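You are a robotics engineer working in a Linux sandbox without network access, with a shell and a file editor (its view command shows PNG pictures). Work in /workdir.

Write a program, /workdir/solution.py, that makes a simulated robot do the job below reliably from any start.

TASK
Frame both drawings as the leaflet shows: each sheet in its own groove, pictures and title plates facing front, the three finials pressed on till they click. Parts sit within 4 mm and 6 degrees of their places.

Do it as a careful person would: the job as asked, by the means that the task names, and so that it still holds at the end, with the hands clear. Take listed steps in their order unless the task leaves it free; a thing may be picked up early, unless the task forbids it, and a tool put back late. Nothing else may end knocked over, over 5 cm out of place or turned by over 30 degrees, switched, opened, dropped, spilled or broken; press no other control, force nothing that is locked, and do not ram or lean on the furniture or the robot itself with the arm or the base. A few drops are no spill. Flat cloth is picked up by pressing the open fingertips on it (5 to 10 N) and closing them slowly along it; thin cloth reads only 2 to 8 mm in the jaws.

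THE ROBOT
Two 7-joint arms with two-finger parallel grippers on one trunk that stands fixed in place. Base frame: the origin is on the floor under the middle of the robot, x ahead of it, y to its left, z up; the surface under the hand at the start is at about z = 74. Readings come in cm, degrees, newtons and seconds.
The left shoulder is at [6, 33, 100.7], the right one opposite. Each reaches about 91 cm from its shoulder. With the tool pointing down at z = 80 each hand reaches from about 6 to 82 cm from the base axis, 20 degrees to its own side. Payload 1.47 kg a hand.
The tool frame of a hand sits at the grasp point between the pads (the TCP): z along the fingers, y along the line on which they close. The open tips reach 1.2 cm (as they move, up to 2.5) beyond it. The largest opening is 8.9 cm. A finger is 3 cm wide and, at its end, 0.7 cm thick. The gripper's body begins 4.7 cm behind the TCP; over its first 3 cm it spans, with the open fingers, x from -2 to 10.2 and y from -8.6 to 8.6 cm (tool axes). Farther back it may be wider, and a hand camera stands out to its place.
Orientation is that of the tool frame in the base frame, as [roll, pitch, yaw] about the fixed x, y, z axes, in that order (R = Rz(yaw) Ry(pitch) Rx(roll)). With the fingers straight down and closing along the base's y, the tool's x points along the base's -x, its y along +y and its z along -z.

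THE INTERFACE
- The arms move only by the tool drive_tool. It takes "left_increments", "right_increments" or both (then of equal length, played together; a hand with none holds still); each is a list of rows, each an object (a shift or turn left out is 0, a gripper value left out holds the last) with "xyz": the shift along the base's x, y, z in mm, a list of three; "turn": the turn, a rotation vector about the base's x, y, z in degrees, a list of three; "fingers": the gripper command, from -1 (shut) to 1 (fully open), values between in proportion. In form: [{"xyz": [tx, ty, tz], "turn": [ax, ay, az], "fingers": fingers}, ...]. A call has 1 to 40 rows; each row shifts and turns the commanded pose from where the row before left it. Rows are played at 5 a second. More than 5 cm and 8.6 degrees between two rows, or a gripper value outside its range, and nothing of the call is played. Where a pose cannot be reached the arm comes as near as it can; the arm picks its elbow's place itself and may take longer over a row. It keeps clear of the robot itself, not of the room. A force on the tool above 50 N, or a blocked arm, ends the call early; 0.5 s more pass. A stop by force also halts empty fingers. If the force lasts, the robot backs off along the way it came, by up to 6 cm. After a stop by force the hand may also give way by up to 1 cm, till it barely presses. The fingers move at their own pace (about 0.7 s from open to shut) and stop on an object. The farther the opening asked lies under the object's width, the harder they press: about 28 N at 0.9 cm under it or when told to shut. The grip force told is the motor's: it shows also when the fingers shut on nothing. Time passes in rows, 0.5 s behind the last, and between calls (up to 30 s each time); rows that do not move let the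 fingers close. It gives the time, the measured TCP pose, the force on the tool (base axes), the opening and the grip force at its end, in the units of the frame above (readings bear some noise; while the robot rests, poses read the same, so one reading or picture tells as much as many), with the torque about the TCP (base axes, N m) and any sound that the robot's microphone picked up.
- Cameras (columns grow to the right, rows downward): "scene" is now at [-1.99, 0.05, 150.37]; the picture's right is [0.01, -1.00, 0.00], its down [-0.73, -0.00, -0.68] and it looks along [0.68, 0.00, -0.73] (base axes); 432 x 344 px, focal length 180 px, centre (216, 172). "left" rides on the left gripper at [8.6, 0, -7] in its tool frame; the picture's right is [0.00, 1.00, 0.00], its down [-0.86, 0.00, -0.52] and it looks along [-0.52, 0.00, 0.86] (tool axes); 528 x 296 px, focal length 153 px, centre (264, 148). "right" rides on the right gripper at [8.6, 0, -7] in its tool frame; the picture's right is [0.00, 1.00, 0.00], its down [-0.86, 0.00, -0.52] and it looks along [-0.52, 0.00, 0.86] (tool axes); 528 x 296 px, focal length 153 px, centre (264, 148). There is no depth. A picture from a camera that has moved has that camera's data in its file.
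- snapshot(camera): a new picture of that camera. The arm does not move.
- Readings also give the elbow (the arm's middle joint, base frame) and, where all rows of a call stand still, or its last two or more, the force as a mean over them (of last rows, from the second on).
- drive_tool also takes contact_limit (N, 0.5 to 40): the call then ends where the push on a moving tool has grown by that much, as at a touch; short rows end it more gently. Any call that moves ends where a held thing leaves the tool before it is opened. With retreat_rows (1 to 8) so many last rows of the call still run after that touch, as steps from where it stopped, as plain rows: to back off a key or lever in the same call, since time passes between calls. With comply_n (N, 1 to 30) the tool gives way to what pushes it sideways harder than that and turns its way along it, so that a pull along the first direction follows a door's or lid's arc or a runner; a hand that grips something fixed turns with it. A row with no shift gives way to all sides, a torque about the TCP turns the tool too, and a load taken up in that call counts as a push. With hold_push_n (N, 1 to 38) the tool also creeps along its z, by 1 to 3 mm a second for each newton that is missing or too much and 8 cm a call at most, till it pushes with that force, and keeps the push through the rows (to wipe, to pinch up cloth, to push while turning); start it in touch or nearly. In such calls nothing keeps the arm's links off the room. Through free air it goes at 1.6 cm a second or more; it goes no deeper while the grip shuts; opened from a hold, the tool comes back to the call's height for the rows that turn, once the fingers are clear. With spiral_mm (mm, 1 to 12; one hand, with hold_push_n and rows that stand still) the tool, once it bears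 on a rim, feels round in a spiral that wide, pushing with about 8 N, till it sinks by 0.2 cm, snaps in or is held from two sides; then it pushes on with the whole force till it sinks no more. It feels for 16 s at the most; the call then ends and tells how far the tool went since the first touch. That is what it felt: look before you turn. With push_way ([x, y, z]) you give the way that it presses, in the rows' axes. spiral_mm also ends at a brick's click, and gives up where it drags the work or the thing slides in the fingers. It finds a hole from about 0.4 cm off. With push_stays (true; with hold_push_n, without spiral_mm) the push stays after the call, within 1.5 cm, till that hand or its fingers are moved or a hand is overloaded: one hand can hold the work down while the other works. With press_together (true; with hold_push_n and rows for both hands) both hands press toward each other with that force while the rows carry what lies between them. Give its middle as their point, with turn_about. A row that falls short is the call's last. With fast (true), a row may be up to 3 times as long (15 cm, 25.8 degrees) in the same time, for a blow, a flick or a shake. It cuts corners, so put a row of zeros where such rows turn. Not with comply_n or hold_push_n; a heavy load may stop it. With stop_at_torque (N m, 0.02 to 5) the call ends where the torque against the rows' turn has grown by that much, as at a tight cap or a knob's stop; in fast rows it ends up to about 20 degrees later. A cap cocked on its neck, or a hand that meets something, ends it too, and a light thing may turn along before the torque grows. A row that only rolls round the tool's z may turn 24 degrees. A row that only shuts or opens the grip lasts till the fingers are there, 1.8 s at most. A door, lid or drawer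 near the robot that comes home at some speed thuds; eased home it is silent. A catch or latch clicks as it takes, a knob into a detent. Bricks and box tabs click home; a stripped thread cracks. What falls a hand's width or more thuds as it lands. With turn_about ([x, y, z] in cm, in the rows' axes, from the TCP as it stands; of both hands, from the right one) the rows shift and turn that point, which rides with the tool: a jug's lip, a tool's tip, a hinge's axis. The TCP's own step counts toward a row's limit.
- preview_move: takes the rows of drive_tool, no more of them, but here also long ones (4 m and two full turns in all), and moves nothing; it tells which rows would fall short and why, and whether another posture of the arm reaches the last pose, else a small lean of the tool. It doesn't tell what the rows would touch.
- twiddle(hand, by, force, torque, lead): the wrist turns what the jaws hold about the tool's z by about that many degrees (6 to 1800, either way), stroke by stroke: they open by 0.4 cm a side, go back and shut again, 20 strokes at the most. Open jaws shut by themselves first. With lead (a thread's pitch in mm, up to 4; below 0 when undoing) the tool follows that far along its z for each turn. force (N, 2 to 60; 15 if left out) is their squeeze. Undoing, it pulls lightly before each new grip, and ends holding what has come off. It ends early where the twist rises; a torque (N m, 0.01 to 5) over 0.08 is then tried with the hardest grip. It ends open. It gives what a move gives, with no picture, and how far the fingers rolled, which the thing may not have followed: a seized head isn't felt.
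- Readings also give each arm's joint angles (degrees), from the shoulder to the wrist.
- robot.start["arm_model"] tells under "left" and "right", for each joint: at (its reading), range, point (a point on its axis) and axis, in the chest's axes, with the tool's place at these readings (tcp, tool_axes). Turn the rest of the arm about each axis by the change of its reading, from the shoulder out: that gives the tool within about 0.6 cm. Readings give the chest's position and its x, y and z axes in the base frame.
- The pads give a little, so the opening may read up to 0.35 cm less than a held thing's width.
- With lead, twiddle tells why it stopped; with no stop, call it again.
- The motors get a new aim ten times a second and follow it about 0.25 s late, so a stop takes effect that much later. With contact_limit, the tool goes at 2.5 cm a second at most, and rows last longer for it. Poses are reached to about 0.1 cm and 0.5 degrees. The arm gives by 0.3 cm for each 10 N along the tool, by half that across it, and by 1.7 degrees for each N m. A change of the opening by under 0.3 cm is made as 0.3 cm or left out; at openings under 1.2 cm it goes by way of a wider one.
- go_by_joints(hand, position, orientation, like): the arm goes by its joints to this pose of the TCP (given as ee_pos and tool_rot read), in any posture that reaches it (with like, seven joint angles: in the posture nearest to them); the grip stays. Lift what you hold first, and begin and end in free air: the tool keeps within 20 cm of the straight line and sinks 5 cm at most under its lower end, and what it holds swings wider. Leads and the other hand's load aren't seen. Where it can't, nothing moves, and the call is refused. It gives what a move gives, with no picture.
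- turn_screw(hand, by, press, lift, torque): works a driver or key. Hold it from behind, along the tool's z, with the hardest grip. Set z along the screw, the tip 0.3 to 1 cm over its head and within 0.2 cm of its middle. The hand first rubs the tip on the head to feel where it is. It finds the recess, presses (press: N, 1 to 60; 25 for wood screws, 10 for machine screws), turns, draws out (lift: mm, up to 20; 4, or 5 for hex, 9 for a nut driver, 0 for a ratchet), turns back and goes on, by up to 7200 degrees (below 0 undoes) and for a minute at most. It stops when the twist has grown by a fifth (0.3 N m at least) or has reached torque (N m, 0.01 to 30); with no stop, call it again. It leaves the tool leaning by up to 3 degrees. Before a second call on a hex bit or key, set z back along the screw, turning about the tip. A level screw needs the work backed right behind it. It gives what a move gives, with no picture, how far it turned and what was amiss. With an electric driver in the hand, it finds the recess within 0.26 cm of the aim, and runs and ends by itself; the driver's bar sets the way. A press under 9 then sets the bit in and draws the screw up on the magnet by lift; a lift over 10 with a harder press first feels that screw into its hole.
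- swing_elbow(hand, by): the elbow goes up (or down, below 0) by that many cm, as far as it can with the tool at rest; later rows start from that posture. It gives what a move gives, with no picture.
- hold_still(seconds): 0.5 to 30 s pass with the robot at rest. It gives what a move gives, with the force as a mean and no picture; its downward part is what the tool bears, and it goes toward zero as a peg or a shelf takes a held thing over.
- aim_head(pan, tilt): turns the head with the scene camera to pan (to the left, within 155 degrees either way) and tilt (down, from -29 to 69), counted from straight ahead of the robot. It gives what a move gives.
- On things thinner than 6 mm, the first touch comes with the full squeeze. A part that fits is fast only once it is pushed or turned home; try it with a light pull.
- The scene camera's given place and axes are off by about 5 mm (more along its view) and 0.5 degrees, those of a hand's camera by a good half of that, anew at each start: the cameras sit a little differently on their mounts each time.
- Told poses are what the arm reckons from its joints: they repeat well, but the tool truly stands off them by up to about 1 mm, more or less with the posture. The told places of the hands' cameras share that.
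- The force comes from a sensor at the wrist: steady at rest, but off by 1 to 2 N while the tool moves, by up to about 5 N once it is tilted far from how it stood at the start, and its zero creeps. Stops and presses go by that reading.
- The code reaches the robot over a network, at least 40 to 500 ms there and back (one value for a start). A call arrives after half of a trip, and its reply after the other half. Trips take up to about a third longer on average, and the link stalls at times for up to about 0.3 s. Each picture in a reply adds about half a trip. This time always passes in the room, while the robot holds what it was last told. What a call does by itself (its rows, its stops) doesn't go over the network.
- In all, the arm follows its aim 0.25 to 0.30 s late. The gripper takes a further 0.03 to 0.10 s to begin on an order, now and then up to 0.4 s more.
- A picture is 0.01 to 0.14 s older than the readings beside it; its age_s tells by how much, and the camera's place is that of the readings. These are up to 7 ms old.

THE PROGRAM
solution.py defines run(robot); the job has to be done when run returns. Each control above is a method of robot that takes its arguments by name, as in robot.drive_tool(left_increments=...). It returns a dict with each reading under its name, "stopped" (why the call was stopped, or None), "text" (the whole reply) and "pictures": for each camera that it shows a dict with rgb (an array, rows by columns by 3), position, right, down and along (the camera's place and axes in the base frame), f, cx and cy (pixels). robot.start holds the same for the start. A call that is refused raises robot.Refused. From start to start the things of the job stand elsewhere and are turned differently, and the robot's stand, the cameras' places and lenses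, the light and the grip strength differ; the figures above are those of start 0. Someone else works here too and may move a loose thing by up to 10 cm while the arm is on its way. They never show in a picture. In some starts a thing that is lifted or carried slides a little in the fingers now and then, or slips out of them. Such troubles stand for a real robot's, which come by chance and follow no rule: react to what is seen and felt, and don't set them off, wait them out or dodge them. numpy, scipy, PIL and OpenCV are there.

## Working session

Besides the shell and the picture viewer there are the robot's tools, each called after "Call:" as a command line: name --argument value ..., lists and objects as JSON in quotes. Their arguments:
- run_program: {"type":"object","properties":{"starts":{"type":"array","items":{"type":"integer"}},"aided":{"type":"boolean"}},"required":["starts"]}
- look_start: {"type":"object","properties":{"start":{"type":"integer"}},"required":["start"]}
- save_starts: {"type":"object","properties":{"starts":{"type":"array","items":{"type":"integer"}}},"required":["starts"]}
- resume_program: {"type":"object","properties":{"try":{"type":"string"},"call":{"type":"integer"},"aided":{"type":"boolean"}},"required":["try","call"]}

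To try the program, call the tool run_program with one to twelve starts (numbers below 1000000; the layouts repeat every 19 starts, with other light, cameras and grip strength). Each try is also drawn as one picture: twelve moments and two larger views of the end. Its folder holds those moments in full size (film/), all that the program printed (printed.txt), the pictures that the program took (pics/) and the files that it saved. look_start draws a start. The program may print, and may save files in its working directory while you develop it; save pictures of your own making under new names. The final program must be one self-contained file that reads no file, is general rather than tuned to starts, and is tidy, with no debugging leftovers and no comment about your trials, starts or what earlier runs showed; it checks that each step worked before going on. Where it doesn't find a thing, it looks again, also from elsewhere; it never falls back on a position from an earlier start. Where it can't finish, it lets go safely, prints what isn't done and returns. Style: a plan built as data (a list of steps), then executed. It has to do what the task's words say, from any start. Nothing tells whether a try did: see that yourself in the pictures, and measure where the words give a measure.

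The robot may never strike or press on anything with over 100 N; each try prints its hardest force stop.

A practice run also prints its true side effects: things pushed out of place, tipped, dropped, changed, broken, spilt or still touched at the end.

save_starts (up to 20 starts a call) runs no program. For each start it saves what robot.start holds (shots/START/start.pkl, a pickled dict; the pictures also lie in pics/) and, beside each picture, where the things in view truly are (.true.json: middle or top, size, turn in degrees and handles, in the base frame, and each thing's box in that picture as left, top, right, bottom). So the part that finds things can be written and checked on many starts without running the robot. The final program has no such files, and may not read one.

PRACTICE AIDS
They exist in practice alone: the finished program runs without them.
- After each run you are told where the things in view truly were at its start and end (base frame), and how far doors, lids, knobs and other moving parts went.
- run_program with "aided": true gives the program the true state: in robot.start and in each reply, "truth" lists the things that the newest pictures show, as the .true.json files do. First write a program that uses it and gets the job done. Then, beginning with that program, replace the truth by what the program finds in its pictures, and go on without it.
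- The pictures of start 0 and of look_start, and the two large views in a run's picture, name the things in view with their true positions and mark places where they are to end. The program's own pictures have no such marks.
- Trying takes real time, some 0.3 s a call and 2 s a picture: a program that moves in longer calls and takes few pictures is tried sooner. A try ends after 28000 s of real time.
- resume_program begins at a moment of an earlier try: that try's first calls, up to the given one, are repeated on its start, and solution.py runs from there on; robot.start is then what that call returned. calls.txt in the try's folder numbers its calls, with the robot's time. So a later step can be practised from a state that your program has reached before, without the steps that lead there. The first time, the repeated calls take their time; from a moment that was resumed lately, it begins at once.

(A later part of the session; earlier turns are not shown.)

View /workdir/runs/066_start97/film.png

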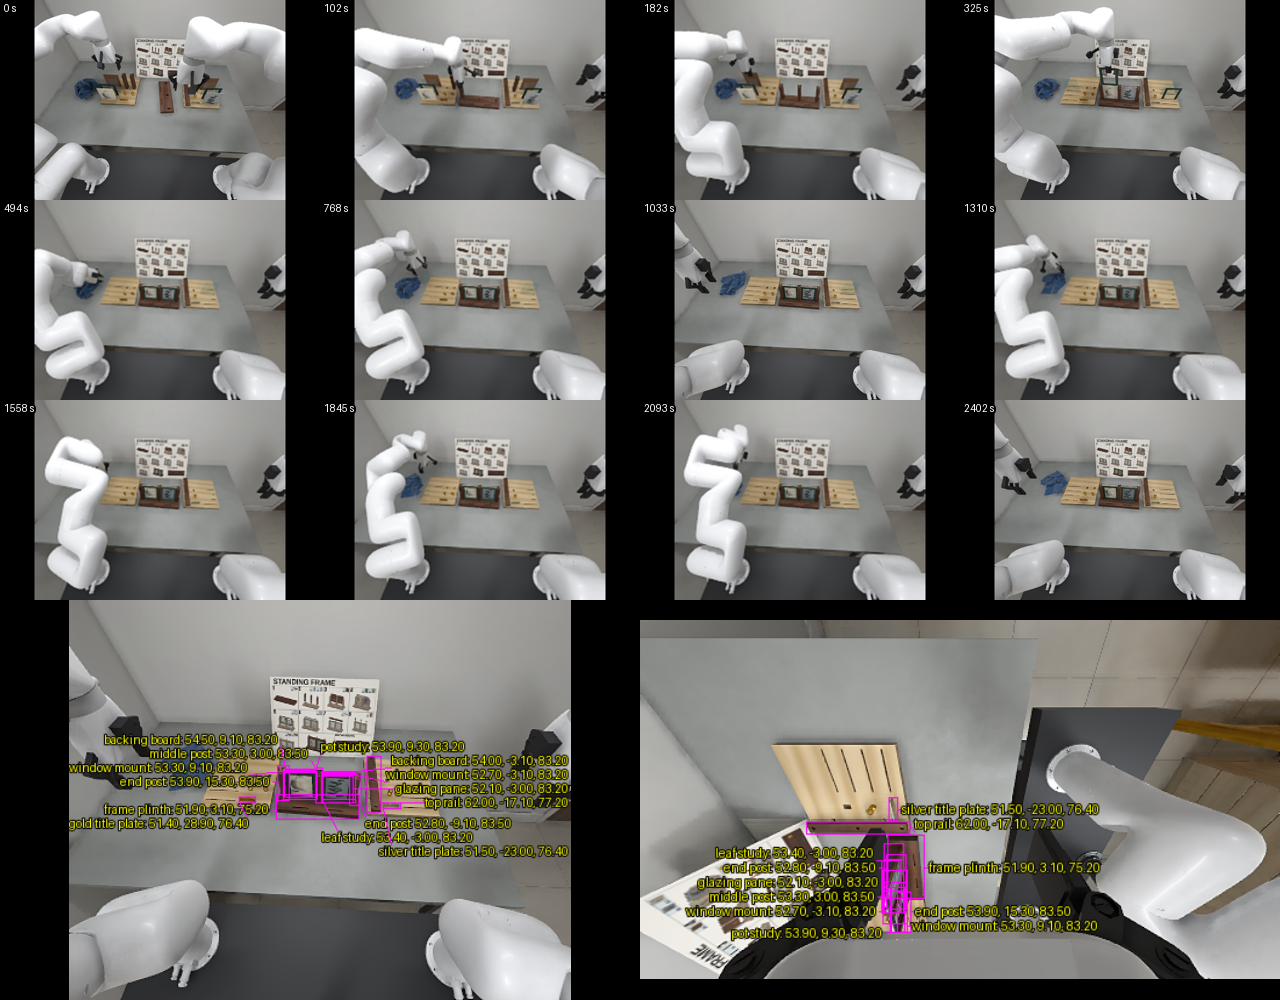

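```bash
cd /workdir && cat src/l_sheets.py
```

```text
# ---------------------------------------------------------------------------- parts that cannot be gripped as they lie

FINGERTIP, FINGER_GIVE, BITE, RAISED, STAND_OFF = 0.7, 0.35, 1.5, 62.0, 2.5

# path: tool poses from free air to the grip
Lift = namedtuple("Lift", "path opening hold pried")


class Edge:
    """The top edge of a lying sheet. It is raised about the hinge: a frame on the lower face at the
    sheet's foot, with z toward the top and y out of the upper face."""

    def __init__(self, at, aside, camera):
        self.at, self.camera = at, camera
        self.hinge = at @ (SAME if at[2, 1] > 0 else HALF_TURN) @ shift(aside, -SHEET_THICKNESS / 2)
        self.slope = np.degrees(np.arctan2(self.hinge[2, 2], self.hinge[2, 1]))

    def tool(self, slope, pitch, depth, gap, opening, above=0.0):
        """The tool at a pitch, with the edge at a slope, `depth` inside the fingertips and `gap` over the lower pad."""
        corner = self.hinge @ spin(X, self.slope - slope) @ shift(0, above, SHEET_HEIGHT)
        return corner @ spin(X, slope - pitch) @ spin(Y, 180) @ shift(0, opening / 2 - gap, depth - tip_reach(opening)) @ self.camera

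    def ending(self, path, slope, opening, pried=False):
        grip = self.tool(slope, slope, BITE, (opening - SHEET_THICKNESS) / 2, opening)
        raised = self.hinge @ spin(X, self.slope - slope) @ inverse(self.hinge) @ self.at
        return Lift(path + [grip], opening, Hold(inverse(raised) @ grip, SHEET_THICKNESS, 2.2, 0), pried)

    def scoop(self, pitch, depth, opening=3.0):
        """With one finger under an edge that is off the ground, and up with it."""
        hook = [self.tool(self.slope, pitch, inside, 0.25, opening) for inside in (depth - 3.5, depth)]
        arc = [self.tool(*angles, depth, 0.0, opening) for angles in np.linspace((self.slope + 3, pitch), (RAISED - 6, RAISED), 9)]
        return self.ending(hook + arc, RAISED, opening)

    def pry(self, away, opening=4.0):
        """A flat sheet is pushed against a rack and up with the back of one finger, and sinks onto the other."""
        def pushing(slope, depth=0.0, beyond=0.0):
            pitch = np.interp(slope, (10, 80), (90, 55))
            return self.tool(slope, pitch, depth, opening + FINGERTIP + beyond, opening, SHEET_THICKNESS / 2)

        path = [pushing(0, depth, away + 1.5) for depth in (-2.5, 0)] + [pushing(slope) for slope in np.linspace(0, 80, 33)]
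        return self.ending(path + [moved(path[-1], 0.6 * Z)], RAISED + 8, opening, True)


def rack_sides(shop):
    """The poses of a sheet that lies on the table with its foot against the middle of a side of a rack."""
    return [levelled(rack.pose, TABLE + SHEET_THICKNESS / 2) @ spin(Z, 90 * quarter) @ frame(rack.shape.high[quarter % 2] * X, X, Y)
            for rack in shop.racks.values() for quarter in range(4)]


def facing_like(at, other):
    return at if at[2, 1] * other[2, 1] > 0 else at @ HALF_TURN


def lies_flat(part, at):
    return part.kind.holds is SHEET_HOLDS and apply(at, part.shape.corners)[:, 2].max() < TABLE + 0.9


def lifts(shop, part, lying):
    """The ways to raise a sheet that lies at a pose, each with what speaks against it."""
    for at, camera in itertools.product(ways_up(part, lying), (SAME, HALF_TURN)):
        if lies_flat(part, at):
            for side in rack_sides(shop):
                along, _, away = apply(inverse(side) @ at, SHEET_HEIGHT * Z) - SHEET_HEIGHT * Z
                if abs(along) < 9.5 and -0.5 < away < 2 * STAND_OFF and at[:3, 2] @ side[:3, 2] > 0.98:
                    yield 0, Edge(facing_like(side @ shift(along), at), 0, camera).pry(away)
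        elif -0.05 < at[2, 2] < 0.8 and abs(at[2, 0]) < 0.2:
            for aside, pitch, depth in itertools.product(both_ways(0, 2.5), (55, 45, 35), (1.2, 0.8)):
                yield 3 * abs(aside) + 0.2 * (55 - pitch) + 15 * (1.2 - depth), Edge(at, aside, camera).scoop(pitch, depth)


def effort_along(hand, lift, obstacles):
    """What speaks against the path of a lift; infinite where the gripper has no room or the arm fails."""
    marks = lift.path[:2] + lift.path[2:-1:len(lift.path) // 8] + lift.path[-1:]
    gaps = []
    for tool in marks + [moved(marks[0], z * Z) for z in RISES[1:]]:
        gaps.append(obstacles.gap(gripper(lift.opening), tool))
        if gaps[-1] < 0.1 or lean(tool) > MOST_LEAN:
            return np.inf
    ends = [(joints, hand.chain.follow(marks, joints)) for joints in postures(hand, marks[0], obstacles)]
    return min((max(strain(first), strain(last)) for first, last in ends if last is not None), default=np.inf) + 3 / np.mean(gaps)


def best_lift(shop, part, lying):
    """The best way to raise a sheet that lies at a pose and to carry it to its seat."""
    best = Carry(np.inf)
    for hand in shop.hands.values():
        seat = seat_stance(shop, hand, part)
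        for cost, lift in sorted(lifts(shop, part, lying), key=lambda pair: pair[0]):
            if cost < best.cost:
                cost += part.failures(hand, lift.path[-1]) + effort_along(hand, lift, seat.obstacles)
            if cost < best.cost and cost + seat.grasp(lift.hold).cost < best.cost:
                grasp = seat.grasp(lift.hold)
                best = Carry(cost + grasp.cost, hand, lift.hold, lift.path[-1], grasp.tool, lift=lift)
    return best


def pry_up(hand, path):
    """Sets the fingertip on the table, pushes the sheet against the rack and lifts its edge; begins anew where the
    finger rides up onto the sheet. Returns the pose to tell the hand for the grip, or None."""
    for give in (0.3, 0.2, 0.35, 0.1):
        hand.move(path[0], rest=1)
        if not hand.move(hand.corrected(moved(path[1], -0.6 * Z)), pace=0.2, contact_limit=1.5):
            hand.nudge(0.7 * Z, rest=1)
        error = between(path[1], hand.pose)[0] * Z + give * unit(between(path[1], path[2])[0])
        told, borne = [hand.corrected(moved(tool, error)) for tool in path], hand.force[2]
        blocked = hand.move(*[moved(tool, -0.1 * Z) for tool in told[1:3]], told[2], pace=0.4, contact_limit=8)
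        if not blocked and hand.force[2] < borne + 1.0:
            return None if hand.move(*told[3:-1], pace=1.0, rest=3, contact_limit=12) else told[-1]
        hand.nudge(1.0 * Z)
    return None


def hook_up(hand, path):
    """Slips a finger under the sheet's edge and lifts that. Returns the pose to tell the hand for the grip, or None."""
    hand.move(path[0], rest=1)
    if hand.move(hand.corrected(path[1]), pace=0.4, rest=1, contact_limit=5):
        return None
    told = [*map(hand.corrected, path)]
    return None if hand.move(*told[1:-1], pace=0.6, rest=3, contact_limit=4) else told[-1]


def raise_sheet(shop, part, carry):
    """Raises the top edge of a lying sheet and grips it."""
    hand, lift, path = carry.hand, carry.lift, carry.lift.path
    part.shunned.append((hand, path[-1]))
    travel(shop, hand, above(shop, hand, moved(path[0], -3 * Z), lift.opening), lift.opening, path[1::8] + path[-1:])
    grip = (pry_up if lift.pried else hook_up)(hand, path)
    if grip is not None:
        hand.move(grip, pace=0.8, contact_limit=6)
        hand.fingers(0)
        if abs(hand.opening - SHEET_THICKNESS) < 0.18:
            part.take_up(carry, inverse(carry.hold.tool), 0.3, 2.5)
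            part.gripped = shift(z=-0.4) @ part.place
            hand.nudge(2.0 * Z, pace=0.7)
            return
    hand.move(above(shop, hand, hand.aim, lift.opening), opening=lift.opening, pace=0.7)
    raise Trouble(f"the {part.name} could not be raised")


def courses_to_rack(shop, part, floor):
    """The best ways over the table to where a flat sheet is pried up, each with what speaks against it."""
    goals = [floor.state(facing_like(side @ shift(along, 0, STAND_OFF), at) @ inverse(at) @ part.pose)
             for side in rack_sides(shop) for along in both_ways(0, 4, 7) for at in ways_up(part, part.pose)]
    best = np.inf
    for length, course in floor.courses([goal for goal in goals if floor.room(goal) > 1.0]):
        if 0.3 * length > best + 12:
            break
        cost = 0.3 * length + best_lift(shop, part, course[-1]).cost
        best = min(best, cost)
        yield cost, course


def courses_off(shop, part, floor):
    """The straight ways on which a part comes clear of what it rests on, each with what speaks against it."""
    others = Obstacles(shop.things(part))
    least = min(others.gap(part.shape, part.pose), 0) - 0.2
    for way in map(heading, bearing(max(part.pose[:3, :3].T, key=lambda axis: np.hypot(*axis[:2]))) + np.arange(0, 360, 15)):
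        course = [moved(part.pose, step * way) for step in range(25)]
        course = list(itertools.takewhile(lambda at: others.gap(part.shape, at) > least, course))
        costs = [steps + 10 * max(3 - floor.room(floor.state(at)), 0) for steps, at in enumerate(course)][4:]
        if costs:
            yield min(costs), course[:5 + np.argmin(costs)]


def edges_of(part):
    """For each edge of a flat part, the step from its middle to the edge and the edge's direction."""
    (across, up), (width, height) = part.pose[:3, ::2][:, :2].T, (part.shape.high - part.shape.low)[::2]
    return [(end * size / 2 * axis, other) for axis, other, size in ((across, up, width), (up, across, height)) for end in (-1, 1)]


def fingertips_at(spot, side, tilt, opening, way=None):
    """The tool pose with the lowest corners of the fingertips on a spot or, given a way, a little short of it."""
    tool = pointing_down((0, 0, 0), side, tilt)
    tips = apply(tool, corners((-1.5, 1.5), both_ways(opening / 2 + FINGERTIP), [tip_reach(opening)]))
    low = tips[tips[:, 2] < tips[:, 2].min() + 0.1].mean(axis=0)
    return moved(tool, spot - low - (0 if way is None else (((tips - low) @ way).max() + 0.8) * way))


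def pushing_holds(shop, part, way):
    """Ways to set the fingertips behind the edge of a flat part that trails as it moves along a way."""
    out, along = min(edges_of(part), key=lambda edge: edge[0] @ way / np.linalg.norm(edge[0]))
    ahead, spot, itself = unit(-out * (1, 1, 0)), part.middle + out, Obstacles([part.placed])
    ground = shop.ground(circle(*spot - 1.5 * ahead, 1.0))[:, 2].max() + 0.1
    styles = [(0.0, (90, -90), 6), (0.0, (0, 180), 10)]
    if abs(along[2]) < 0.3 and part.shape.radius > 8:
        styles.append((6.0, (0, 180), 0))
    for (opening, sides, cost), z, tilt in itertools.product(styles, {ground, max(ground, spot[2] - 1)}, both_ways(0, 15, 30)):
        for side in sides:
            tool = fingertips_at(np.r_[spot[:2], z], bearing(ahead) + side, tilt, opening, ahead)
            if ahead @ way > 0.9 and z < spot[2] + 0.05 and min(itself.gap(gripper(opening), moved(tool, rise * Z)) for rise in RISES) > 0.2:
                yield Hold(inverse(part.pose) @ tool, 0.0, opening, cost + 0.2 * abs(tilt) + 2 * (z - ground) + 150 * (1 - ahead @ way))


def pressing_holds(part, course):
    """Ways to press on a part. A sheet is pressed with the corners of the open fingertips, best at its high end and
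    where they stay on it as they creep; anything else with the shut fingertips."""
    size, back = part.shape.high - part.shape.low, inverse(part.pose)
    if part.kind.holds is not SHEET_HOLDS:
        for share, side, tilt in itertools.product(both_ways(0.05, 0.22), range(0, 360, 30), both_ways(8, 30, 45)):
            spot = part.middle + share * size.max() * part.pose[:3, size.argmax()] + size.min() / 2 * Z
            spot -= part.shape.flat * tilt / 60 * heading(side)
            yield Hold(back @ fingertips_at(spot, side, tilt, 0.0), size.min(), 0.0, 20 + 20 * abs(share) + 0.1 * abs(tilt))
        return
    for (out, along), share, opening in itertools.product(edges_of(part), (0.2, 0.55, 0.87), (FULL_OPENING, 5.0)):
        spots = apply(back, part.middle + share * out + np.outer((-1, 1), along) * (opening + FINGERTIP) / 2)
        if abs(part.pose[2, 1]) > 0.8 and abs(along[2]) < 0.1 and part.shape.distance(spots).max() < 0:
            steps = np.array([apply(inverse(a) @ b, spots) - spots for a, b in zip(course, course[1:])])
            crept = spots + 1.5 * steps / np.linalg.norm(steps + 1e-6, axis=2, keepdims=True) * (1, 0, 1)
            cost = 25 + 30 * (part.shape.distance(crept) > 0).mean() + 2 * (FULL_OPENING - opening)
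            cost += 6 * (part.middle[2] - TABLE) - 8 * share * out[2]
            for side, tilt in itertools.product((0, 180), both_ways(8, 25)):
                tool = fingertips_at(part.middle + share * out + size.min() / 2 * Z, bearing(out) + side, tilt, opening)
                yield Hold(back @ tool, size.min(), opening, cost + 0.3 * abs(tilt))


def tipping(shop, part):
    """The shove that draws the top edge of a leaning sheet over its foot, as one tips a book."""
    up = max((out for out, _ in edges_of(part)), key=lambda out: out[2])
    course = [moved(part.pose, step) for step in np.linspace(0, -2 * up * (1, 1, 0), 12)]
    tools = [pointing_down(part.middle + up + tip_reach(0) * Z, bearing(up) + side) for side in range(0, 360, 45)]
    return best_shove(shop, part, course, [Hold(inverse(part.pose) @ moved(tool, 0.3 * Z), SHEET_THICKNESS, 0.0, 0) for tool in tools])


def best_slide(shop, part):
    """How best to shift a part: a flat sheet to a rack, a leaning one upright, or else into the open."""
    floor, best, plans = Floor(shop, part, shop.cloth), Shove(np.inf), [courses_off]
    if lies_flat(part, part.pose):
        hemmed = floor.room(floor.state(part.pose)) < (0.7 if len(part.shunned) % 3 == 2 else -1.2)
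        plans.insert(int(hemmed), courses_to_rack)
    elif part.kind.holds is SHEET_HOLDS and 0.15 < abs(part.pose[2, 1]) < 0.45 and len(part.shunned) < 4:
        best = tipping(shop, part)
    for courses in plans:
        if best.hand is not None:
            break
        for cost, course in sorted(courses(shop, part, floor), key=lambda pair: pair[0]):
            if cost < best.cost:
                touches = [*pressing_holds(part, course)]
                if part.shape.flat and courses is not courses_to_rack:
                    touches += pushing_holds(shop, part, unit(between(course[0], course[-1])[0]))
                shove = best_shove(shop, part, course, touches, best.cost - cost)
                best = best if shove.hand is None else shove._replace(cost=shove.cost + cost)
    return best


def drag(shop, part):
    """Slides a part under the fingertips or before them."""
    _, hand, hold, course = best_slide(shop, part)
    if hand is None:
        raise Blocked(f"the {part.name} cannot be moved as it lies")
    tools, pressed = [at @ hold.tool for at in (*course, blend(*course[-2:], 1 + FINGER_GIVE))], hold.width > 0
    part.shunned.append((hand, tools[0]))
    travel(shop, hand, above(shop, hand, tools[0], hold.opening), hold.opening, tools[::4])
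    touched = hand.move(hand.corrected(moved(tools[0], -(2.0 if pressed else 0.5) * Z)), pace=0.3, contact_limit=1.5)
    with contextlib.suppress(Slipped):
        if pressed:
            hand.move(*[at_height(tool, hand.aim[2, 3]) for tool in tools[:1] * 3 + tools], pace=0.8, hold_push_n=5, push_way=[0, 0, -1])
            hand.aim = hand.pose
        else:
            hand.nudge((0.1 if touched else 0.5) * Z, rest=1)
            hand.nudge(between(tools[0], tools[-1])[0], pace=0.5, contact_limit=3.5)
        hand.nudge(1.5 * Z)
    part.put(course[-1])
    hand.move(above(shop, hand, hand.aim, hold.opening))
```

```bash
cd /workdir && sed -n '/STEP fit the left backing/,$p' runs/066_start103/log.txt | grep -v '^   c\|best_way_round\|resemblance\|find_stand\|anchor\|stripes\|presence\|^calls\|choose_carry F' | sed 's/ \[[0-9.]*s\]//; s/  */ /g' | cut -c1-130 | head -70; cat dv.py
```

```text
STEP fit the left backing c134
 choose_carry left cost 5.1 hold 0 w 0.3 cam 90 lean 0 -> 92 0 False
 REGAIN
 hunt left backing 0.70 [72.73 29.17 82.09] up [-0. 0.43 0.9 ]
 hunt left backing 0.36 [70.33 25.24 75.92] up [0. 1. 0.]
 hunt left backing 0.50 [72.19 29.47 80.39] up [ 0.04 -0.5 -0.86]
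 inspect left backing True 
 best_lift [72.84 29.11 81.91] inf 
 best_slide left cost 18 press op 0.0 lean 0 by [5.63 0.05 0. ]
 drag [78.47 29.16 81.91] -180
 hunt left backing 0.69 [77.78 29.07 75.87] up [0. 1. 0.]
 inspect left backing True 
 best_lift [77.85 29.1 75.86] inf 
 best_slide left cost 87 push op 0.0 lean 15 by [-0.05 10. 0. ]
 drag [77.8 39.1 75.86] -180
 hunt left backing 0.70 [77.68 38.86 75.19] up [ 0.19 -0.98 0.01]
 inspect left backing True 
 best_lift [77.69 38.87 75.18] inf 
 best_slide left cost 78 push op 0.0 lean 0 by [-0.02 4. 0. ]
 drag [77.67 42.87 75.18] -180
 hunt left backing 0.54 [77.67 39.46 74.01] up [-0. 1. -0.01]
 hunt left backing 0.66 [77.67 41.04 74.13] up [ 0. 1. -0.]
 inspect left backing True 
 best_lift [77.67 41.04 74.13] inf 
 best_slide left cost 75 push op 0.0 lean 0 by [ 4. -0. 0.]
 drag [81.67 41.04 74.13] 180
 hunt left backing 0.55 [79.03 39.98 74.04] up [-0. 1. -0.01]
 hunt left backing 0.51 [79.03 39.99 74.05] up [-0. -1. 0.01]
 hunt left backing 0.48 [79.03 38.28 74.04] up [-0. 1. -0.01]
 inspect left backing False 
 hunt left backing 0.68 [79.11 41.03 74.14] up [-0. 1. 0.]
 hunt left backing 0.54 [79.08 39.88 74.05] up [-0. 1. 0.01]
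 hunt left backing 0.63 [79.07 40.98 74.1 ] up [ 0. 1. -0.]
 hunt left backing 0.59 [79.06 41.01 74.1 ] up [ 0. -1. 0.]
 hunt left backing 0.51 [79.06 39.88 74. ] up [0. 1. 0.02]
 inspect left backing False 
 hunt left backing 0.74 [79.11 41.02 74.15] up [0. 1. 0.]
 hunt left backing 0.57 [79.09 41.03 74.12] up [0. 1. 0.]
 hunt left backing 0.62 [79.06 41.02 74.12] up [ 0. 1. -0.]
 hunt left backing 0.58 [79.05 41.02 74.12] up [ 0. 1. -0.]
 hunt left backing 0.57 [79.04 41.02 74.12] up [ 0. 1. -0.]
 inspect left backing True 
 best_lift [79.04 41.02 74.12] inf 
 best_slide left cost 86 push op 0.0 lean 15 by [4. 0.01 0. ]
 drag [83.04 41.03 74.12] -180
 hunt left backing 0.66 [82.46 41.11 74.13] up [0. 1. 0.]
 hunt left backing 0.62 [82.44 41.12 74.13] up [0. 1. 0.]
 inspect left backing True 
 best_lift [82.44 41.12 74.13] inf 
 best_slide left cost 99 press op 5.0 lean 8 by [-4. -0.07 0. ]
 drag [78.44 41.05 74.13] -179
 hunt left backing 0.72 [78.42 41.01 74.13] up [-0. 1. -0.]
 inspect left backing True 
 best_lift [78.42 41.01 74.13] inf 
 best_slide left cost 85 push op 0.0 lean 30 by [4. 0.04 0. ]
 drag [82.42 41.06 74.13] -179
 REGAIN
 hunt left backing 0.63 [81.76 41.13 74.11] up [-0. 1. -0.]
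 hunt left backing 0.61 [81.76 41.09 74.11] up [-0. 1. 0.]
 hunt left backing 0.59 [81.75 41.12 74.1 ] up [ 0. 1. -0.]
 hunt left backing 0.57 [81.74 41.14 74.11] up [ 0. 1. -0.]
 inspect left backing True 
 best_lift [81.74 41.14 74.11] inf 
 best_slide left cost 97 push op 0.0 lean 15 by [ 0.08 -4. 0. ]
 drag [81.81 37.14 74.11] -179
 hunt left backing 0.68 [81.77 41.18 74.13] up [0. 1. 0.]
 hunt left backing 0.63 [81.76 41.18 74.11] up [-0. -1. 0.]
 hunt left backing 0.60 [81.74 41.15 74.11] up [ 0. 1. -0.]
 inspect left backing True 
 best_lift [81.74 41.15 74.11] inf 
# offline development helpers
import glob,pickle,json,sys,time
src=''.join(open(f).read() for f in sorted(glob.glob('/workdir/src/[a-z]_*.py')))
exec(compile(src,'all','exec'),globals())
from PIL import Image, ImageDraw
np.set_printoptions(precision=2,suppress=True,linewidth=200)
def rundir(s): return f'/workdir/runs/{"013" if s<10 else "014"}_start{s}'
def toolpose(last,side): return pose(last[side+'_ee_pos'],Rotation.from_euler('xyz',last[side+'_tool_rot'],degrees=True).as_matrix())
def loadview(f,cam):
    o=pickle.load(open(f,'rb')); last=o['last']
    scr=[Placed(gripper(last[s+'_opening']),toolpose(last,s)) for s in('left','right')]
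    v=View(cam,o['pic'],scr); v.last=last; v.truth=o['truth']; v.file=f
    return v
def overlay(v,things,others=(),crop=None,sc=3,col='lime',at=None,label=None):
    l,t,r,b=crop or (0,0,*v.size)
    im=Image.fromarray(v.rgb.astype(np.uint8)).crop((l,t,r,b)).resize((int((r-l)*sc),int((b-t)*sc)),Image.BICUBIC); D=ImageDraw.Draw(im)
    for th in things:
        p=v.probe([th],[x for x in things if x is not th]+list(others),2)
        if p is None: continue
        for px,n,ln in zip(p.pixels,p.normals,p.lengths):
            d=n[::-1]*(-1,1)*ln*2.2; a=(px-d-(l,t))*sc; e=(px+d-(l,t))*sc
            D.line([*a,*e],fill=col)
    if label: D.text((3,3),label,fill='red')
    return im
def side(ims,out='/workdir/tmp/m.png',cols=None):
    cols=cols or len(ims)
    w=max(i.width for i in ims);h=max(i.height for i in ims)
    W=Image.new('RGB',(cols*w,-(-len(ims)//cols)*h))
    for i,im in enumerate(ims): W.paste(im,((i%cols)*w,(i//cols)*h))
    W.save(out)
def truths(s):
    T={}
    for f in glob.glob(rundir(s)+'/*.pkl'):
        for t in pickle.load(open(f,'rb'))['truth']: T[(t['name'],tuple(t['centre']))]=t
    return list(T.values())
def true_rack(T,sign):
    t=[t for t in T if ('pot s' if sign>0 else 'leaf s') in t['name']][0]; b=[t for t in T if 'backing' in t['name'] and t['centre'][1]*sign>0][0]
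    R=spin(Z,t['yaw']+90); return pose(np.array(t['centre'][:2]+[75.8])-apply(R,[-10.5,6*sign,0]),R[:3,:3])
def true_plinth(T):
    t=[t for t in T if 'plinth' in t['name']][0]; return pose(t['centre'][:2]+[76.4])@spin(Z,t['yaw'])
def restore(sh,st):
    B={b.name:b for b in [sh.leaflet,sh.plinth,*sh.racks.values(),*sh.parts.values()]}; B.update(sh.hands); B['rail']=B['top rail']
    for n,(pl,car,ls,*gr) in st['bodies'].items():
        B[n].gripped,B[n].doubt=(gr+[None,None])[:2]; B[n].place=pl; B[n].carrier=B.get(car); B[n].last_seen=ls
    for n,(o,w) in st['cams'].items(): sh.cameras[n].offset=o; sh.cameras[n].white=w
    for n,p in st.get('pics',{}).items(): B[n].picture=p
    sh.cloth=[Placed(TUFT,p) for p in st.get('cloth',[])]
    for n,a in st['aims'].items(): sh.hands[n].aim=a
    if not sh.leaflet.known and all(b.known for b in sh.racks.values()): sh.leaflet.put(shift(max(b.middle[0] for b in sh.racks.values()) + 15.7, sh.midline, TABLE) @ spin(Y, 30) @ spin(Z, -90))
def rdir(r): return glob.glob(f'/workdir/runs/{r}')[0] if '_' in str(r) else glob.glob(f'/workdir/runs/{int(r):03d}_*')[0]
def replay(r,n,state=None):
    """shop as it was when view n was taken, and that view"""
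    d=rdir(r); o=pickle.load(open(f'{d}/v{n:03d}.pkl','rb'))
    class Rb:
        start=pickle.load(open(f'{d}/start.pkl','rb'))
        class Refused(Exception): pass
        def preview_move(self,**k): return {}
        def snapshot(self,camera): return {'pictures':{camera:o['pic']}}
    sh=Shop(Rb()); sh.link.last=dict(o['last']); restore(sh,o['state']); v=sh.look(o['cam']); v.truth=o['truth']; v.n=n
    if state is not None: restore(sh,pickle.load(open(f'{d}/state_c{state}.pkl','rb')))
    return sh,v
def setpose(sh,h,g,q=None):
    q=h.rest if q is None else q
    l=sh.link.last; l[h.side+'_ee_pos']=g[:3,3]; l[h.side+'_tool_rot']=Rotation.from_matrix(g[:3,:3]).as_euler('xyz',degrees=True); l[h.side+'_joint angles']=q; h.aim=g
def parked(sh):
    for h in sh.hands.values(): setpose(sh,h,h.park)
def raw(r,n,crop=None,sc=2):
    im=Image.fromarray(pickle.load(open(f'{rdir(r)}/v{n:03d}.pkl','rb'))['pic']['rgb'])
    if crop: im=im.crop(crop)
    im=im.resize((int(im.width*sc),int(im.height*sc)),Image.BICUBIC); ImageDraw.Draw(im).text((3,3),f'{r} v{n}',fill='red'); return im
```

View /workdir/runs/066_start103/film.png

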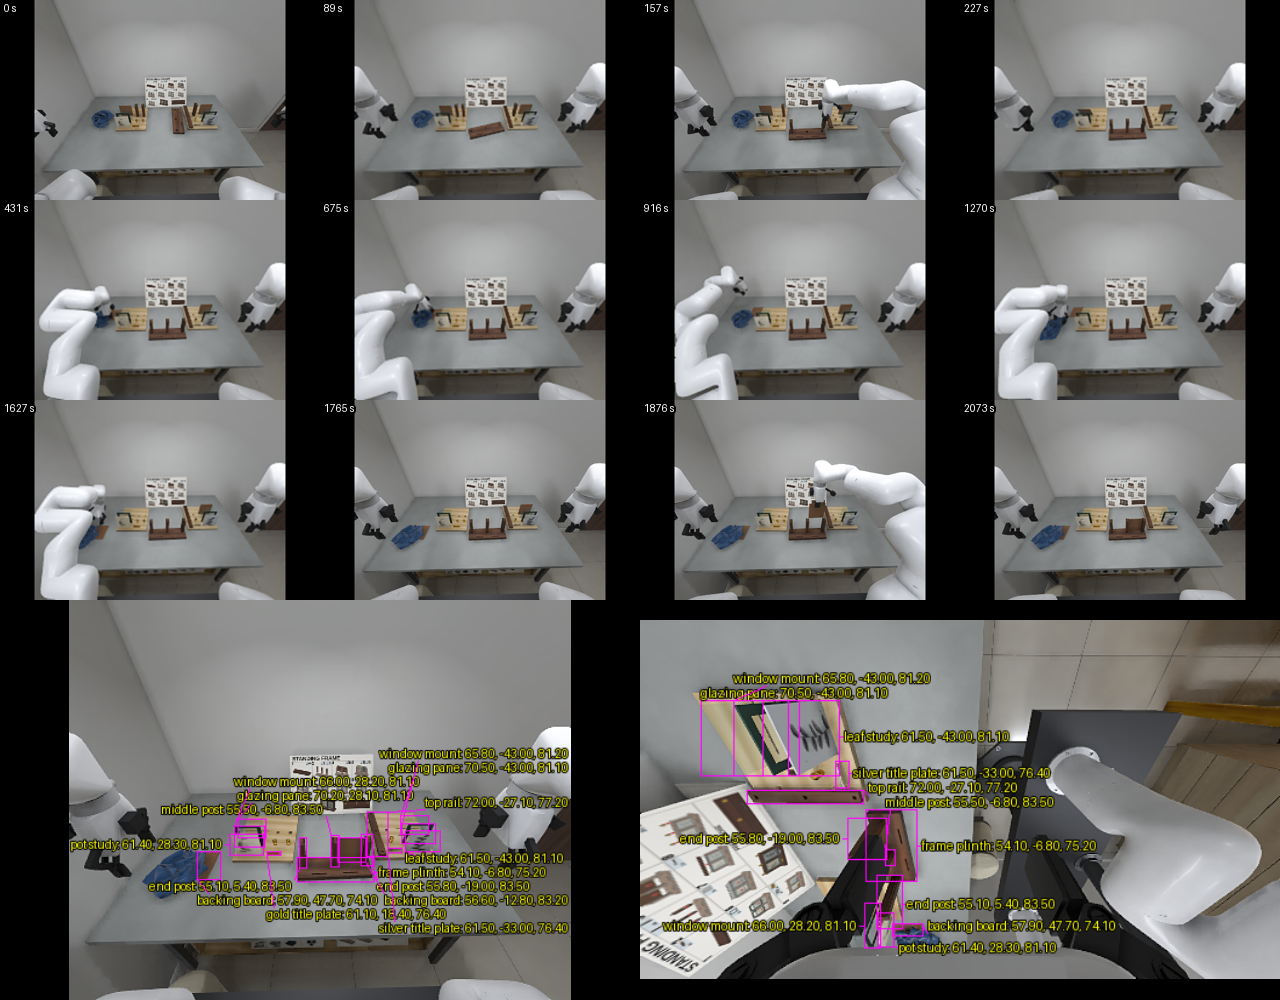

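```bash
cd /workdir && cat src/j_plinth.py
```

```text
# ---------------------------------------------------------------------------- sliding things over the table

class Floor:
    """The room that a body has when it is slid about. A state is the place of its middle and how far it has turned."""

    ORIGIN, FINE, CELL = np.array([0.0, -80.0]), 4, np.array([1.5, 1.5, 10.0])

    def __init__(self, shop, body, others=()):
        self.start, self.middle = body.pose, body.middle[:2]
        free = np.zeros((160 * self.FINE, 100 * self.FINE), np.uint8)
        cv2.rectangle(free, *self.cells([(TABLE_FRONT, shop.midline - SAFE_SIDE), (TABLE_BACK + 1, TABLE_SIDE)]).tolist(), 1, -1)
        for shape, at in [*shop.things(body), *others]:
            cv2.fillConvexPoly(free, cv2.convexHull(self.cells(apply(at, shape.corners)[:, :2])), 0)
        self.map = (cv2.distanceTransform(free, cv2.DIST_L2, 5) - cv2.distanceTransform(1 - free, cv2.DIST_L2, 5)) / self.FINE
        outline = apply(body.pose, body.shape.corners)[:, :2] - self.middle
        outline = outline[ConvexHull(outline).vertices] @ (1, 1j)
        self.outline = np.concatenate([np.linspace(a, b, 1 + int(abs(b - a) / 1.5)) for a, b in zip(outline, np.roll(outline, 1))])
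        self.units = np.array([1, 1, np.radians(body.shape.radius / 2)])

    def cells(self, points):
        return np.round((points - self.ORIGIN) * self.FINE).astype(np.int32).clip(0, (100 * self.FINE - 1, 160 * self.FINE - 1))

    def room(self, states):
        points = (states[..., :2] @ (1, 1j))[..., None] + np.exp(1j * np.radians(states[..., 2:])) * self.outline
        cells = self.cells(np.stack([points.real, points.imag], axis=-1))
        return self.map[cells[..., 1], cells[..., 0]].min(axis=-1)

    def pose(self, state):
        return shift(*state[:2]) @ spin(Z, state[2]) @ shift(*-self.middle) @ self.start

    def state(self, at):
        change = at @ inverse(self.start)
        return np.r_[apply(change, np.r_[self.middle, 0])[:2], bearing(change[:3, 0])]

    def courses(self, goals):
        """For each state that can be reached, cheapest first: its cost and the poses on the way to it."""
        home = np.r_[self.middle, 0]
        low = np.r_[((15, -TABLE_SIDE) - self.middle) // self.CELL[:2], -27].astype(int)
        steps = np.moveaxis(np.indices((48, int(2 * TABLE_SIDE / self.CELL[1]) + 2, 55)), 0, -1)
        states = home + (steps + low) * self.CELL
        rooms = np.array([self.room(layer) for layer in states])
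        least = min(self.room(home) - 0.5, 0.3)
        tolls = np.where(rooms > least, 1 + 3 * (2 - rooms).clip(0) ** 2, np.inf).ravel()
        nodes = np.arange(rooms.size).reshape(rooms.shape)
        pairs = [(np.delete(nodes, -1, axis).ravel(), np.delete(nodes, 0, axis).ravel()) for axis in range(3)]
        costs = np.concatenate([(tolls[a] + tolls[b]) / 2 * size for (a, b), size in zip(pairs, self.CELL * self.units)])
        graph = sparse.csr_matrix((costs, np.concatenate(pairs, axis=1)), shape=(rooms.size,) * 2)
        totals, before = dijkstra(graph, directed=False, indices=nodes[tuple(-low)], return_predecessors=True)
        goals = [goal + (0, 0, whole) for goal in goals for whole in (-360, 0, 360) if abs(goal[2] + whole) < 270]
        ends = [nodes[tuple((np.round((goal - home) / self.CELL).astype(int) - low).clip(0, np.array(nodes.shape) - 1))] for goal in goals]
        for node, goal in sorted(zip(ends, goals), key=lambda pair: totals[pair[0]]):
            if np.isfinite(totals[node]):
                chain = [node]
                while before[chain[-1]] >= 0:
                    chain.append(before[chain[-1]])
                yield totals[node], self.straightened(np.vstack([states.reshape(-1, 3)[chain[::-1]], goal]))

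    def straightened(self, states):
        rooms, first, poses = self.room(states), 0, [self.start]
        while first < len(states) - 1:
            for last in range(len(states) - 1, first, -1):
                line = np.linspace(states[first], states[last], 2 + int(np.linalg.norm((states[last] - states[first]) * self.units)))
                if self.room(line).mean() > min(rooms[first:last + 1].mean(), 2.0) - 0.3 and (
                        self.room(line).min() > min(rooms[first:last + 1].min(), 1.5) - 0.2):
                    break
            poses += map(self.pose, line[1:])
            first = last
        return poses


Shove = namedtuple("Shove", "cost hand hold course", defaults=[None] * 3)


def best_shove(shop, body, course, holds, limit=np.inf):
    """The hand and the hold by which a body is slid the farthest along a course in comfort."""
    best = Shove(limit)
    marks = sorted({*range(0, len(course), 3), len(course) - 1})
    for hand in shop.hands.values():
        obstacles, standing = shop.obstacles(hand, body), Obstacles(shop.things(body, *shop.stands))
        for hold in sorted(holds, key=lambda hold: hold.cost):
            tools, fingers = [at @ hold.tool for at in course], gripper(hold.opening)
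            cost = hold.cost + 0.01 * np.dot(apart(tools[0], hand.park), (10, 1)) + 2 * body.failures(hand, tools[0])
            if cost > best.cost or min(obstacles.gap(fingers, moved(tools[0], z * Z)) for z in (0.5, 3, 6)) < 0.4:
                continue
            cost += 15 * max(1.2 - standing.gap(fingers, tools[0]), 0)
            for joints in postures(hand, tools[0], obstacles):
                worst = strain(joints)
                for mark in marks[1:]:
                    joints = hand.chain.follow([tools[mark]], joints)
                    if joints is None or obstacles.gap(fingers, moved(tools[mark], 0.5 * Z)) < 0.4 or cost + worst > best.cost:
                        break
                    worst = max(worst, strain(joints))
                    total = cost + worst + (10 + 40 * (1 - mark / marks[-1]) if mark < marks[-1] else 0)
                    best = min(best, Shove(total, hand, hold, course[:mark + 1]), key=lambda shove: shove.cost)
    return best


def socket_holds():
    """Ways to pinch the plinth between its front and a socket, with the corner of one fingertip in the socket."""
    result = []
    for socket, tilt, side in itertools.product((0, -1, 1), (30, -30), (1, -1)):
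        way = apply(spin(Y, tilt), -Z)
        corner = (socket * POST_PITCH - 0.32 * np.sign(way[0]), -2.08, -0.42)
        tool = frame(corner, way, side * X)
        result.append(Hold(tool @ shift(1.5 * np.sign(tool[2, 0]), 0, -tip_reach(6.2)), 5.05, 6.2, 8 * abs(socket) + 2 * (tool[2, 0] < 0)))
    return result


def shove_plinth(shop, hand, hold, course):
    plinth = shop.plinth
    travel(shop, hand, above(shop, hand, course[0] @ hold.tool, hold.opening), hold.opening, [at @ hold.tool for at in course[::4]])
    anchor(shop, plinth, shop.look(hand.side), apply(course[0] @ hold.tool, 2 * Z))
    error = inverse(course[0]) @ levelled(plinth.pose, PLINTH_TOP)
    tools = [at @ blend(error, SAME, min(i / 6, 1)) @ hold.tool for i, at in enumerate(course)]
    hand.move(moved(tools[0], 1.0 * Z))
    hand.move(tools[0], pace=0.25, contact_limit=3)
    gripped = hand.pose[2, 3] < tools[0][2, 3] + 0.2
    if gripped:
        hand.fingers(0)
        gripped = abs(hand.opening - hold.width) < 0.4
        if gripped:
            with contextlib.suppress(Slipped):
                hand.move(*tools[1:], pace=0.4, contact_limit=25)
            plinth.put(levelled(hand.pose @ inverse(hold.tool), PLINTH_TOP))
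        hand.fingers(hold.opening)
    hand.nudge(7 * Z, rest=1)
    if not gripped:
        raise Trouble("the plinth could not be gripped")
    anchor(shop, plinth, shop.look(hand.side), plinth.middle)


def bring_plinth(shop):
    """Slides the plinth to where both hands work well, with its front to the robot."""
    nearest = min(body.middle[0] for body in shop.racks.values())
    place = shift(np.clip(nearest - 10, 48, 54), shop.midline, PLINTH_TOP) @ spin(Z, -90)
    for _ in range(8):
        shop.plinth.put(levelled(shop.plinth.pose, PLINTH_TOP))
        way, turn = apart(shop.plinth.pose, place)
        if way < 3.5 and turn < 8 and abs(shop.plinth.pose[1, 3] - place[1, 3]) < 1.5:
            return
        floor = Floor(shop, shop.plinth)
        _, course = next(floor.courses([floor.state(moved(place, x * X)) for x in (0, -1.5, -3)]), (None, None))
        shove = course and best_shove(shop, shop.plinth, course, socket_holds())
        if not shove or shove.hand is None:
            raise Trouble("the plinth is hemmed in")
        shove_plinth(shop, *shove[1:])
    raise Trouble("the plinth does not come to its place")
```

```bash
cd /workdir && cat src/a_base.py | sed -n 1,40p; grep -n "TABLE_\|SAFE_SIDE\|TUFT" src/[b-e]_*.py src/i_*.py | head -30; grep -n "view\|best_slide\|drag\|REGAIN" runs/066_start97/log.txt | sed -n '/c2[67][0-9]/,$p' | head -40 | cut -c1-100
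```

```text
"""Builds the standing double picture frame of the leaflet.

Lengths are in cm and angles in degrees; poses are 4 x 4 matrices in the base frame.
"""
import contextlib
import functools
import itertools
from collections import namedtuple

import cv2
import numpy as np
from scipy import sparse
from scipy.sparse.csgraph import dijkstra
from scipy.spatial import ConvexHull
from scipy.spatial.transform import Rotation

# ---------------------------------------------------------------------------- poses

X, Y, Z = np.eye(3)
SAME = np.eye(4)


class Trouble(Exception):
    """Something did not go as planned; the step at hand may be tried again."""


class Slipped(Trouble):
    """The thing in the hand is gone."""


class Blocked(Trouble):
    """Trying again at once is no use; other steps may clear the way."""


def unit(v):
    v = np.asarray(v, float)
    return v / np.linalg.norm(v)


def pose(place=(0, 0, 0), axes=None):
src/c_shapes.py:95:TABLE, TABLE_FRONT, TABLE_BACK, TABLE_SIDE, SAFE_SIDE = 74.0, 23.0, 85.0, 66.0, 58.5
src/c_shapes.py:111:TUFT = Shape(("cloth", box(3, 3, -1, 1)))
src/d_sight.py:73:        return (x > TABLE_BACK) | (x < TABLE_FRONT - 3)
src/i_find.py:48:        edges = support / (length + 1e-3) * support / (support + 2) * (apply(fit.pose, part.shape.middle)[0] < TABLE_BACK - 2)
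src/i_find.py:334:    shop.cloth = [Placed(TUFT, pose(spot)) for spot in spots[blue]]
370:   c264 view 67 right
380:   c270 view 68 left
389: REGAIN
391:   c280 view 69 scene
395:   c281 view 70 scene
397:   c284 view 71 left
399:   c287 view 72 left
401:   c290 view 73 left
405:   c293 view 74 left
407:   c296 view 75 left
412: best_slide left cost 59 push op 6.0 lean 0 by [ 5.59 10.62  0.  ] [1.7s]
419: drag [74.87 50.33 76.06] -13 [2.1s]
421:   c306 view 76 left
423:   c309 view 77 left
430: best_slide left cost 41 push op 6.0 lean 0 by [4.95 0.71 0.  ] [0.3s]
437: drag [77.92 51.1  75.3 ] -7 [0.4s]
439:   c319 view 78 left
441:   c322 view 79 left
453: REGAIN
455:   c333 view 80 scene
460:   c336 view 81 left
462:   c339 view 82 left
469: best_slide left cost 45 push op 6.0 lean 15 by [0.71 3.94 0.  ] [0.3s]
476: drag [78.67 54.13 75.16] -10 [0.9s]
478:   c349 view 83 left
480:   c352 view 84 left
487: best_slide left cost 64 push op 6.0 lean 30 by [-3.93  0.75  0.  ] [4.3s]
496: drag [74.07 51.31 74.18] -11 [10.0s]
498:   c365 view 85 left
500:   c368 view 86 left
505: best_slide left cost 37 push op 6.0 lean 0 by [ 3.92 -0.79  0.  ] [0.6s]
512: drag [78.43 50.61 74.25] -11 [0.7s]
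514:   c378 view 87 left
516:   c381 view 88 left
521: best_slide left cost 67 push op 6.0 lean 30 by [-4.   -0.05  0.  ] [5.0s]
529: drag [73.88 50.52 74.21] -14 [5.2s]
531:   c392 view 89 left
533:   c395 view 90 left
540: best_slide left cost 45 push op 6.0 lean 0 by [ 3.86 -1.05  0.  ] [2.8s]
547: drag [78.63 50.34 74.2 ] -15 [2.9s]
```

```bash
cd /workdir && sed -n '/STEP fit the left backing/,$p' runs/066_start103/log.txt | grep -n "view\|best_slide\|drag\|REGAIN\|held" | head -48 | cut -c1-120; sed -n '/^def limbs/,/^class Hand/p' src/b_arm.py | head -5; sed -n '/^class Chain/,/^class Hand/p' src/b_arm.py
```

```text
4:   c137 view 35 left
11:   c143 t221.6 drive l n16 [74.9, 29.11, 108.14] F [0.1, 0.1, -0.7] op 0.0 stopped in row 5 (left hand): the held thi
13: REGAIN
15:   c147 view 36 scene
19:   c148 view 37 scene
21:   c151 view 38 left
23:   c154 view 39 left
25:   c157 view 40 left
29:   c160 view 41 left
31:   c163 view 42 left
36:   c166 view 43 left
43: best_slide left cost 18 press op 0.0 lean 0 by [5.63 0.05 0.  ] [0.5s]
49: drag [78.47 29.16 81.91] -180 [0.6s]
51:   c175 view 44 left
54:   c179 view 45 left
59:   c182 view 46 left
64: best_slide left cost 87 push op 0.0 lean 15 by [-0.05 10.    0.  ] [3.2s]
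71: drag [77.8  39.1  75.86] -180 [3.3s]
73:   c192 view 47 left
75:   c195 view 48 left
80:   c198 view 49 left
85: best_slide left cost 78 push op 0.0 lean 0 by [-0.02  4.    0.  ] [7.4s]
92: drag [77.67 42.87 75.18] -180 [7.5s]
94:   c208 view 50 left
96:   c211 view 51 left
102:   c215 view 52 left
109: best_slide left cost 75 push op 0.0 lean 0 by [ 4. -0.  0.] [6.4s]
116: drag [81.67 41.04 74.13] 180 [6.9s]
118:   c225 view 53 left
120:   c228 view 54 left
128:   c235 view 55 left
133:   c238 view 56 left
140:   c242 view 57 scene
142:   c245 view 58 left
144:   c248 view 59 left
146:   c251 view 60 left
150:   c254 view 61 left
152:   c257 view 62 left
157:   c260 view 63 left
163:   c264 view 64 left
168:   c267 view 65 left
174:   c270 view 66 left
176:   c273 view 67 left
178:   c276 view 68 left
180:   c279 view 69 left
184:   c282 view 70 left
186:   c285 view 71 left
191:   c288 view 72 left
class Chain:
    """The joints of one arm, to tell beforehand what it reaches."""

    def __init__(self, start, side):
        model = start["arm_model"][side]
        chest = pose(start["chest position"], np.array(start["chest axes"]).T)
        self.rest = np.array(model["at"])
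        self.low, self.high = (np.array(model["range"], float) + (2, -2)).T
        self.low[3] = 35.0
        self.points = apply(chest, model["point"])
        self.axes = np.array([unit(chest[:3, :3] @ axis) for axis in model["axis"]])
        axes = Rotation.from_matrix(np.array(model["tool_axes"]).T).as_matrix()
        self.tool = chest @ pose(model["tcp"], axes)

    def forward(self, joints):
        """The tool's pose, and a point and the direction of each joint's axis."""
        turns = Rotation.from_rotvec(self.axes * (joints - self.rest)[:, None], degrees=True).as_matrix()
        link, points, axes = np.eye(4), [], []
        for point, axis, turn in zip(self.points, self.axes, turns):
            points.append(apply(link, point))
            axes.append(link[:3, :3] @ axis)
            link = link @ pose(point - turn @ point, turn)
        return link @ self.tool, np.array(points), np.array(axes)

    def solve(self, goal, joints):
        """Joint angles near the given ones that reach the goal and come no nearer to their stops, or None."""
        joints = np.array(joints, float)
        low, high = np.minimum(self.low, joints), np.maximum(self.high, joints)
        for _ in range(40):
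            tool, points, axes = self.forward(joints)
            way, turn = between(tool, goal)
            if np.linalg.norm(way) < 0.05 and np.linalg.norm(turn) < 0.2:
                return joints
            slope = np.vstack([np.radians(np.cross(axes, tool[:3, 3] - points)).T, 0.3 * axes.T])
            for _ in range(2):
                step = slope.T @ np.linalg.solve(slope @ slope.T + 2e-4 * np.eye(6), np.r_[way, 0.3 * turn])
                slope[:, ((joints <= low) & (step < 0)) | ((joints >= high) & (step > 0))] = 0
            joints = np.clip(joints + step * min(1.0, 25.0 / max(np.abs(step).max(), 1.0)), low, high)
        return None

    def follow(self, path, joints, leap=40):
        """The joint angles at the end of a path, or None where the arm does not go along it smoothly."""
        most_roll, least_wrist = max(75, abs(joints[2]) + 10), min(4, joints[5] - 5)
        for goal in path:
            before, joints = joints, self.solve(goal, joints)
            if joints is None or np.abs(joints - before).max() > leap or abs(joints[2]) > most_roll or joints[5] < least_wrist:
                return None
        return joints

    def within_reach(self, goal):
        """The goal, with the tool leaning outward as far as the arm needs that."""
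        for _ in range(20):
            arm = apply(goal, -WRIST_BACK * Z) - self.points[0]
            along = arm @ goal[:3, 2]
            if np.hypot(along, np.sqrt(arm @ arm - along ** 2) - WRIST_ASIDE) < ARM_LENGTH:
                break
            goal = pose(goal[:3, 3], (spin(np.cross(arm, Z), 1.5) @ goal)[:3, :3])
        return goal


def strain(joints):
    """How awkward a posture is."""
    _, _, roll, elbow, twirl, wrist, last = np.abs(joints)
    excess = np.array([roll - 30, elbow - 138, 50 - elbow, (twirl - 50) / 2, 30 - joints[5], wrist - 135, (last - 150) / 3])
    return 0.4 * excess.clip(0).sum() + 0.03 * (excess[[1, 4, 6]].clip(0) ** 2).sum() + max(last - 166, 0)


def lean(tool):
    return float(np.degrees(np.arccos(np.clip(-tool[2, 2], -1, 1))))


def stations(start, *goals, pace=ROW_SHIFT, sweep=ROW_TURN):
    """Poses a row apart on straight lines through the goals."""
    path = []
    for goal in goals:
        way, turn = apart(start, goal)
        count = max(1, int(np.ceil(way / pace - 1e-3)), int(np.ceil(turn / sweep - 1e-3)))
        path += [blend(start, goal, (i + 1) / count) for i in range(count)]
        start = goal
    return path


def rows_along(path):
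    return [{"xyz": (10 * way).tolist(), "turn": turn.tolist()} for way, turn in map(between, path, path[1:])]


class Hand:
```

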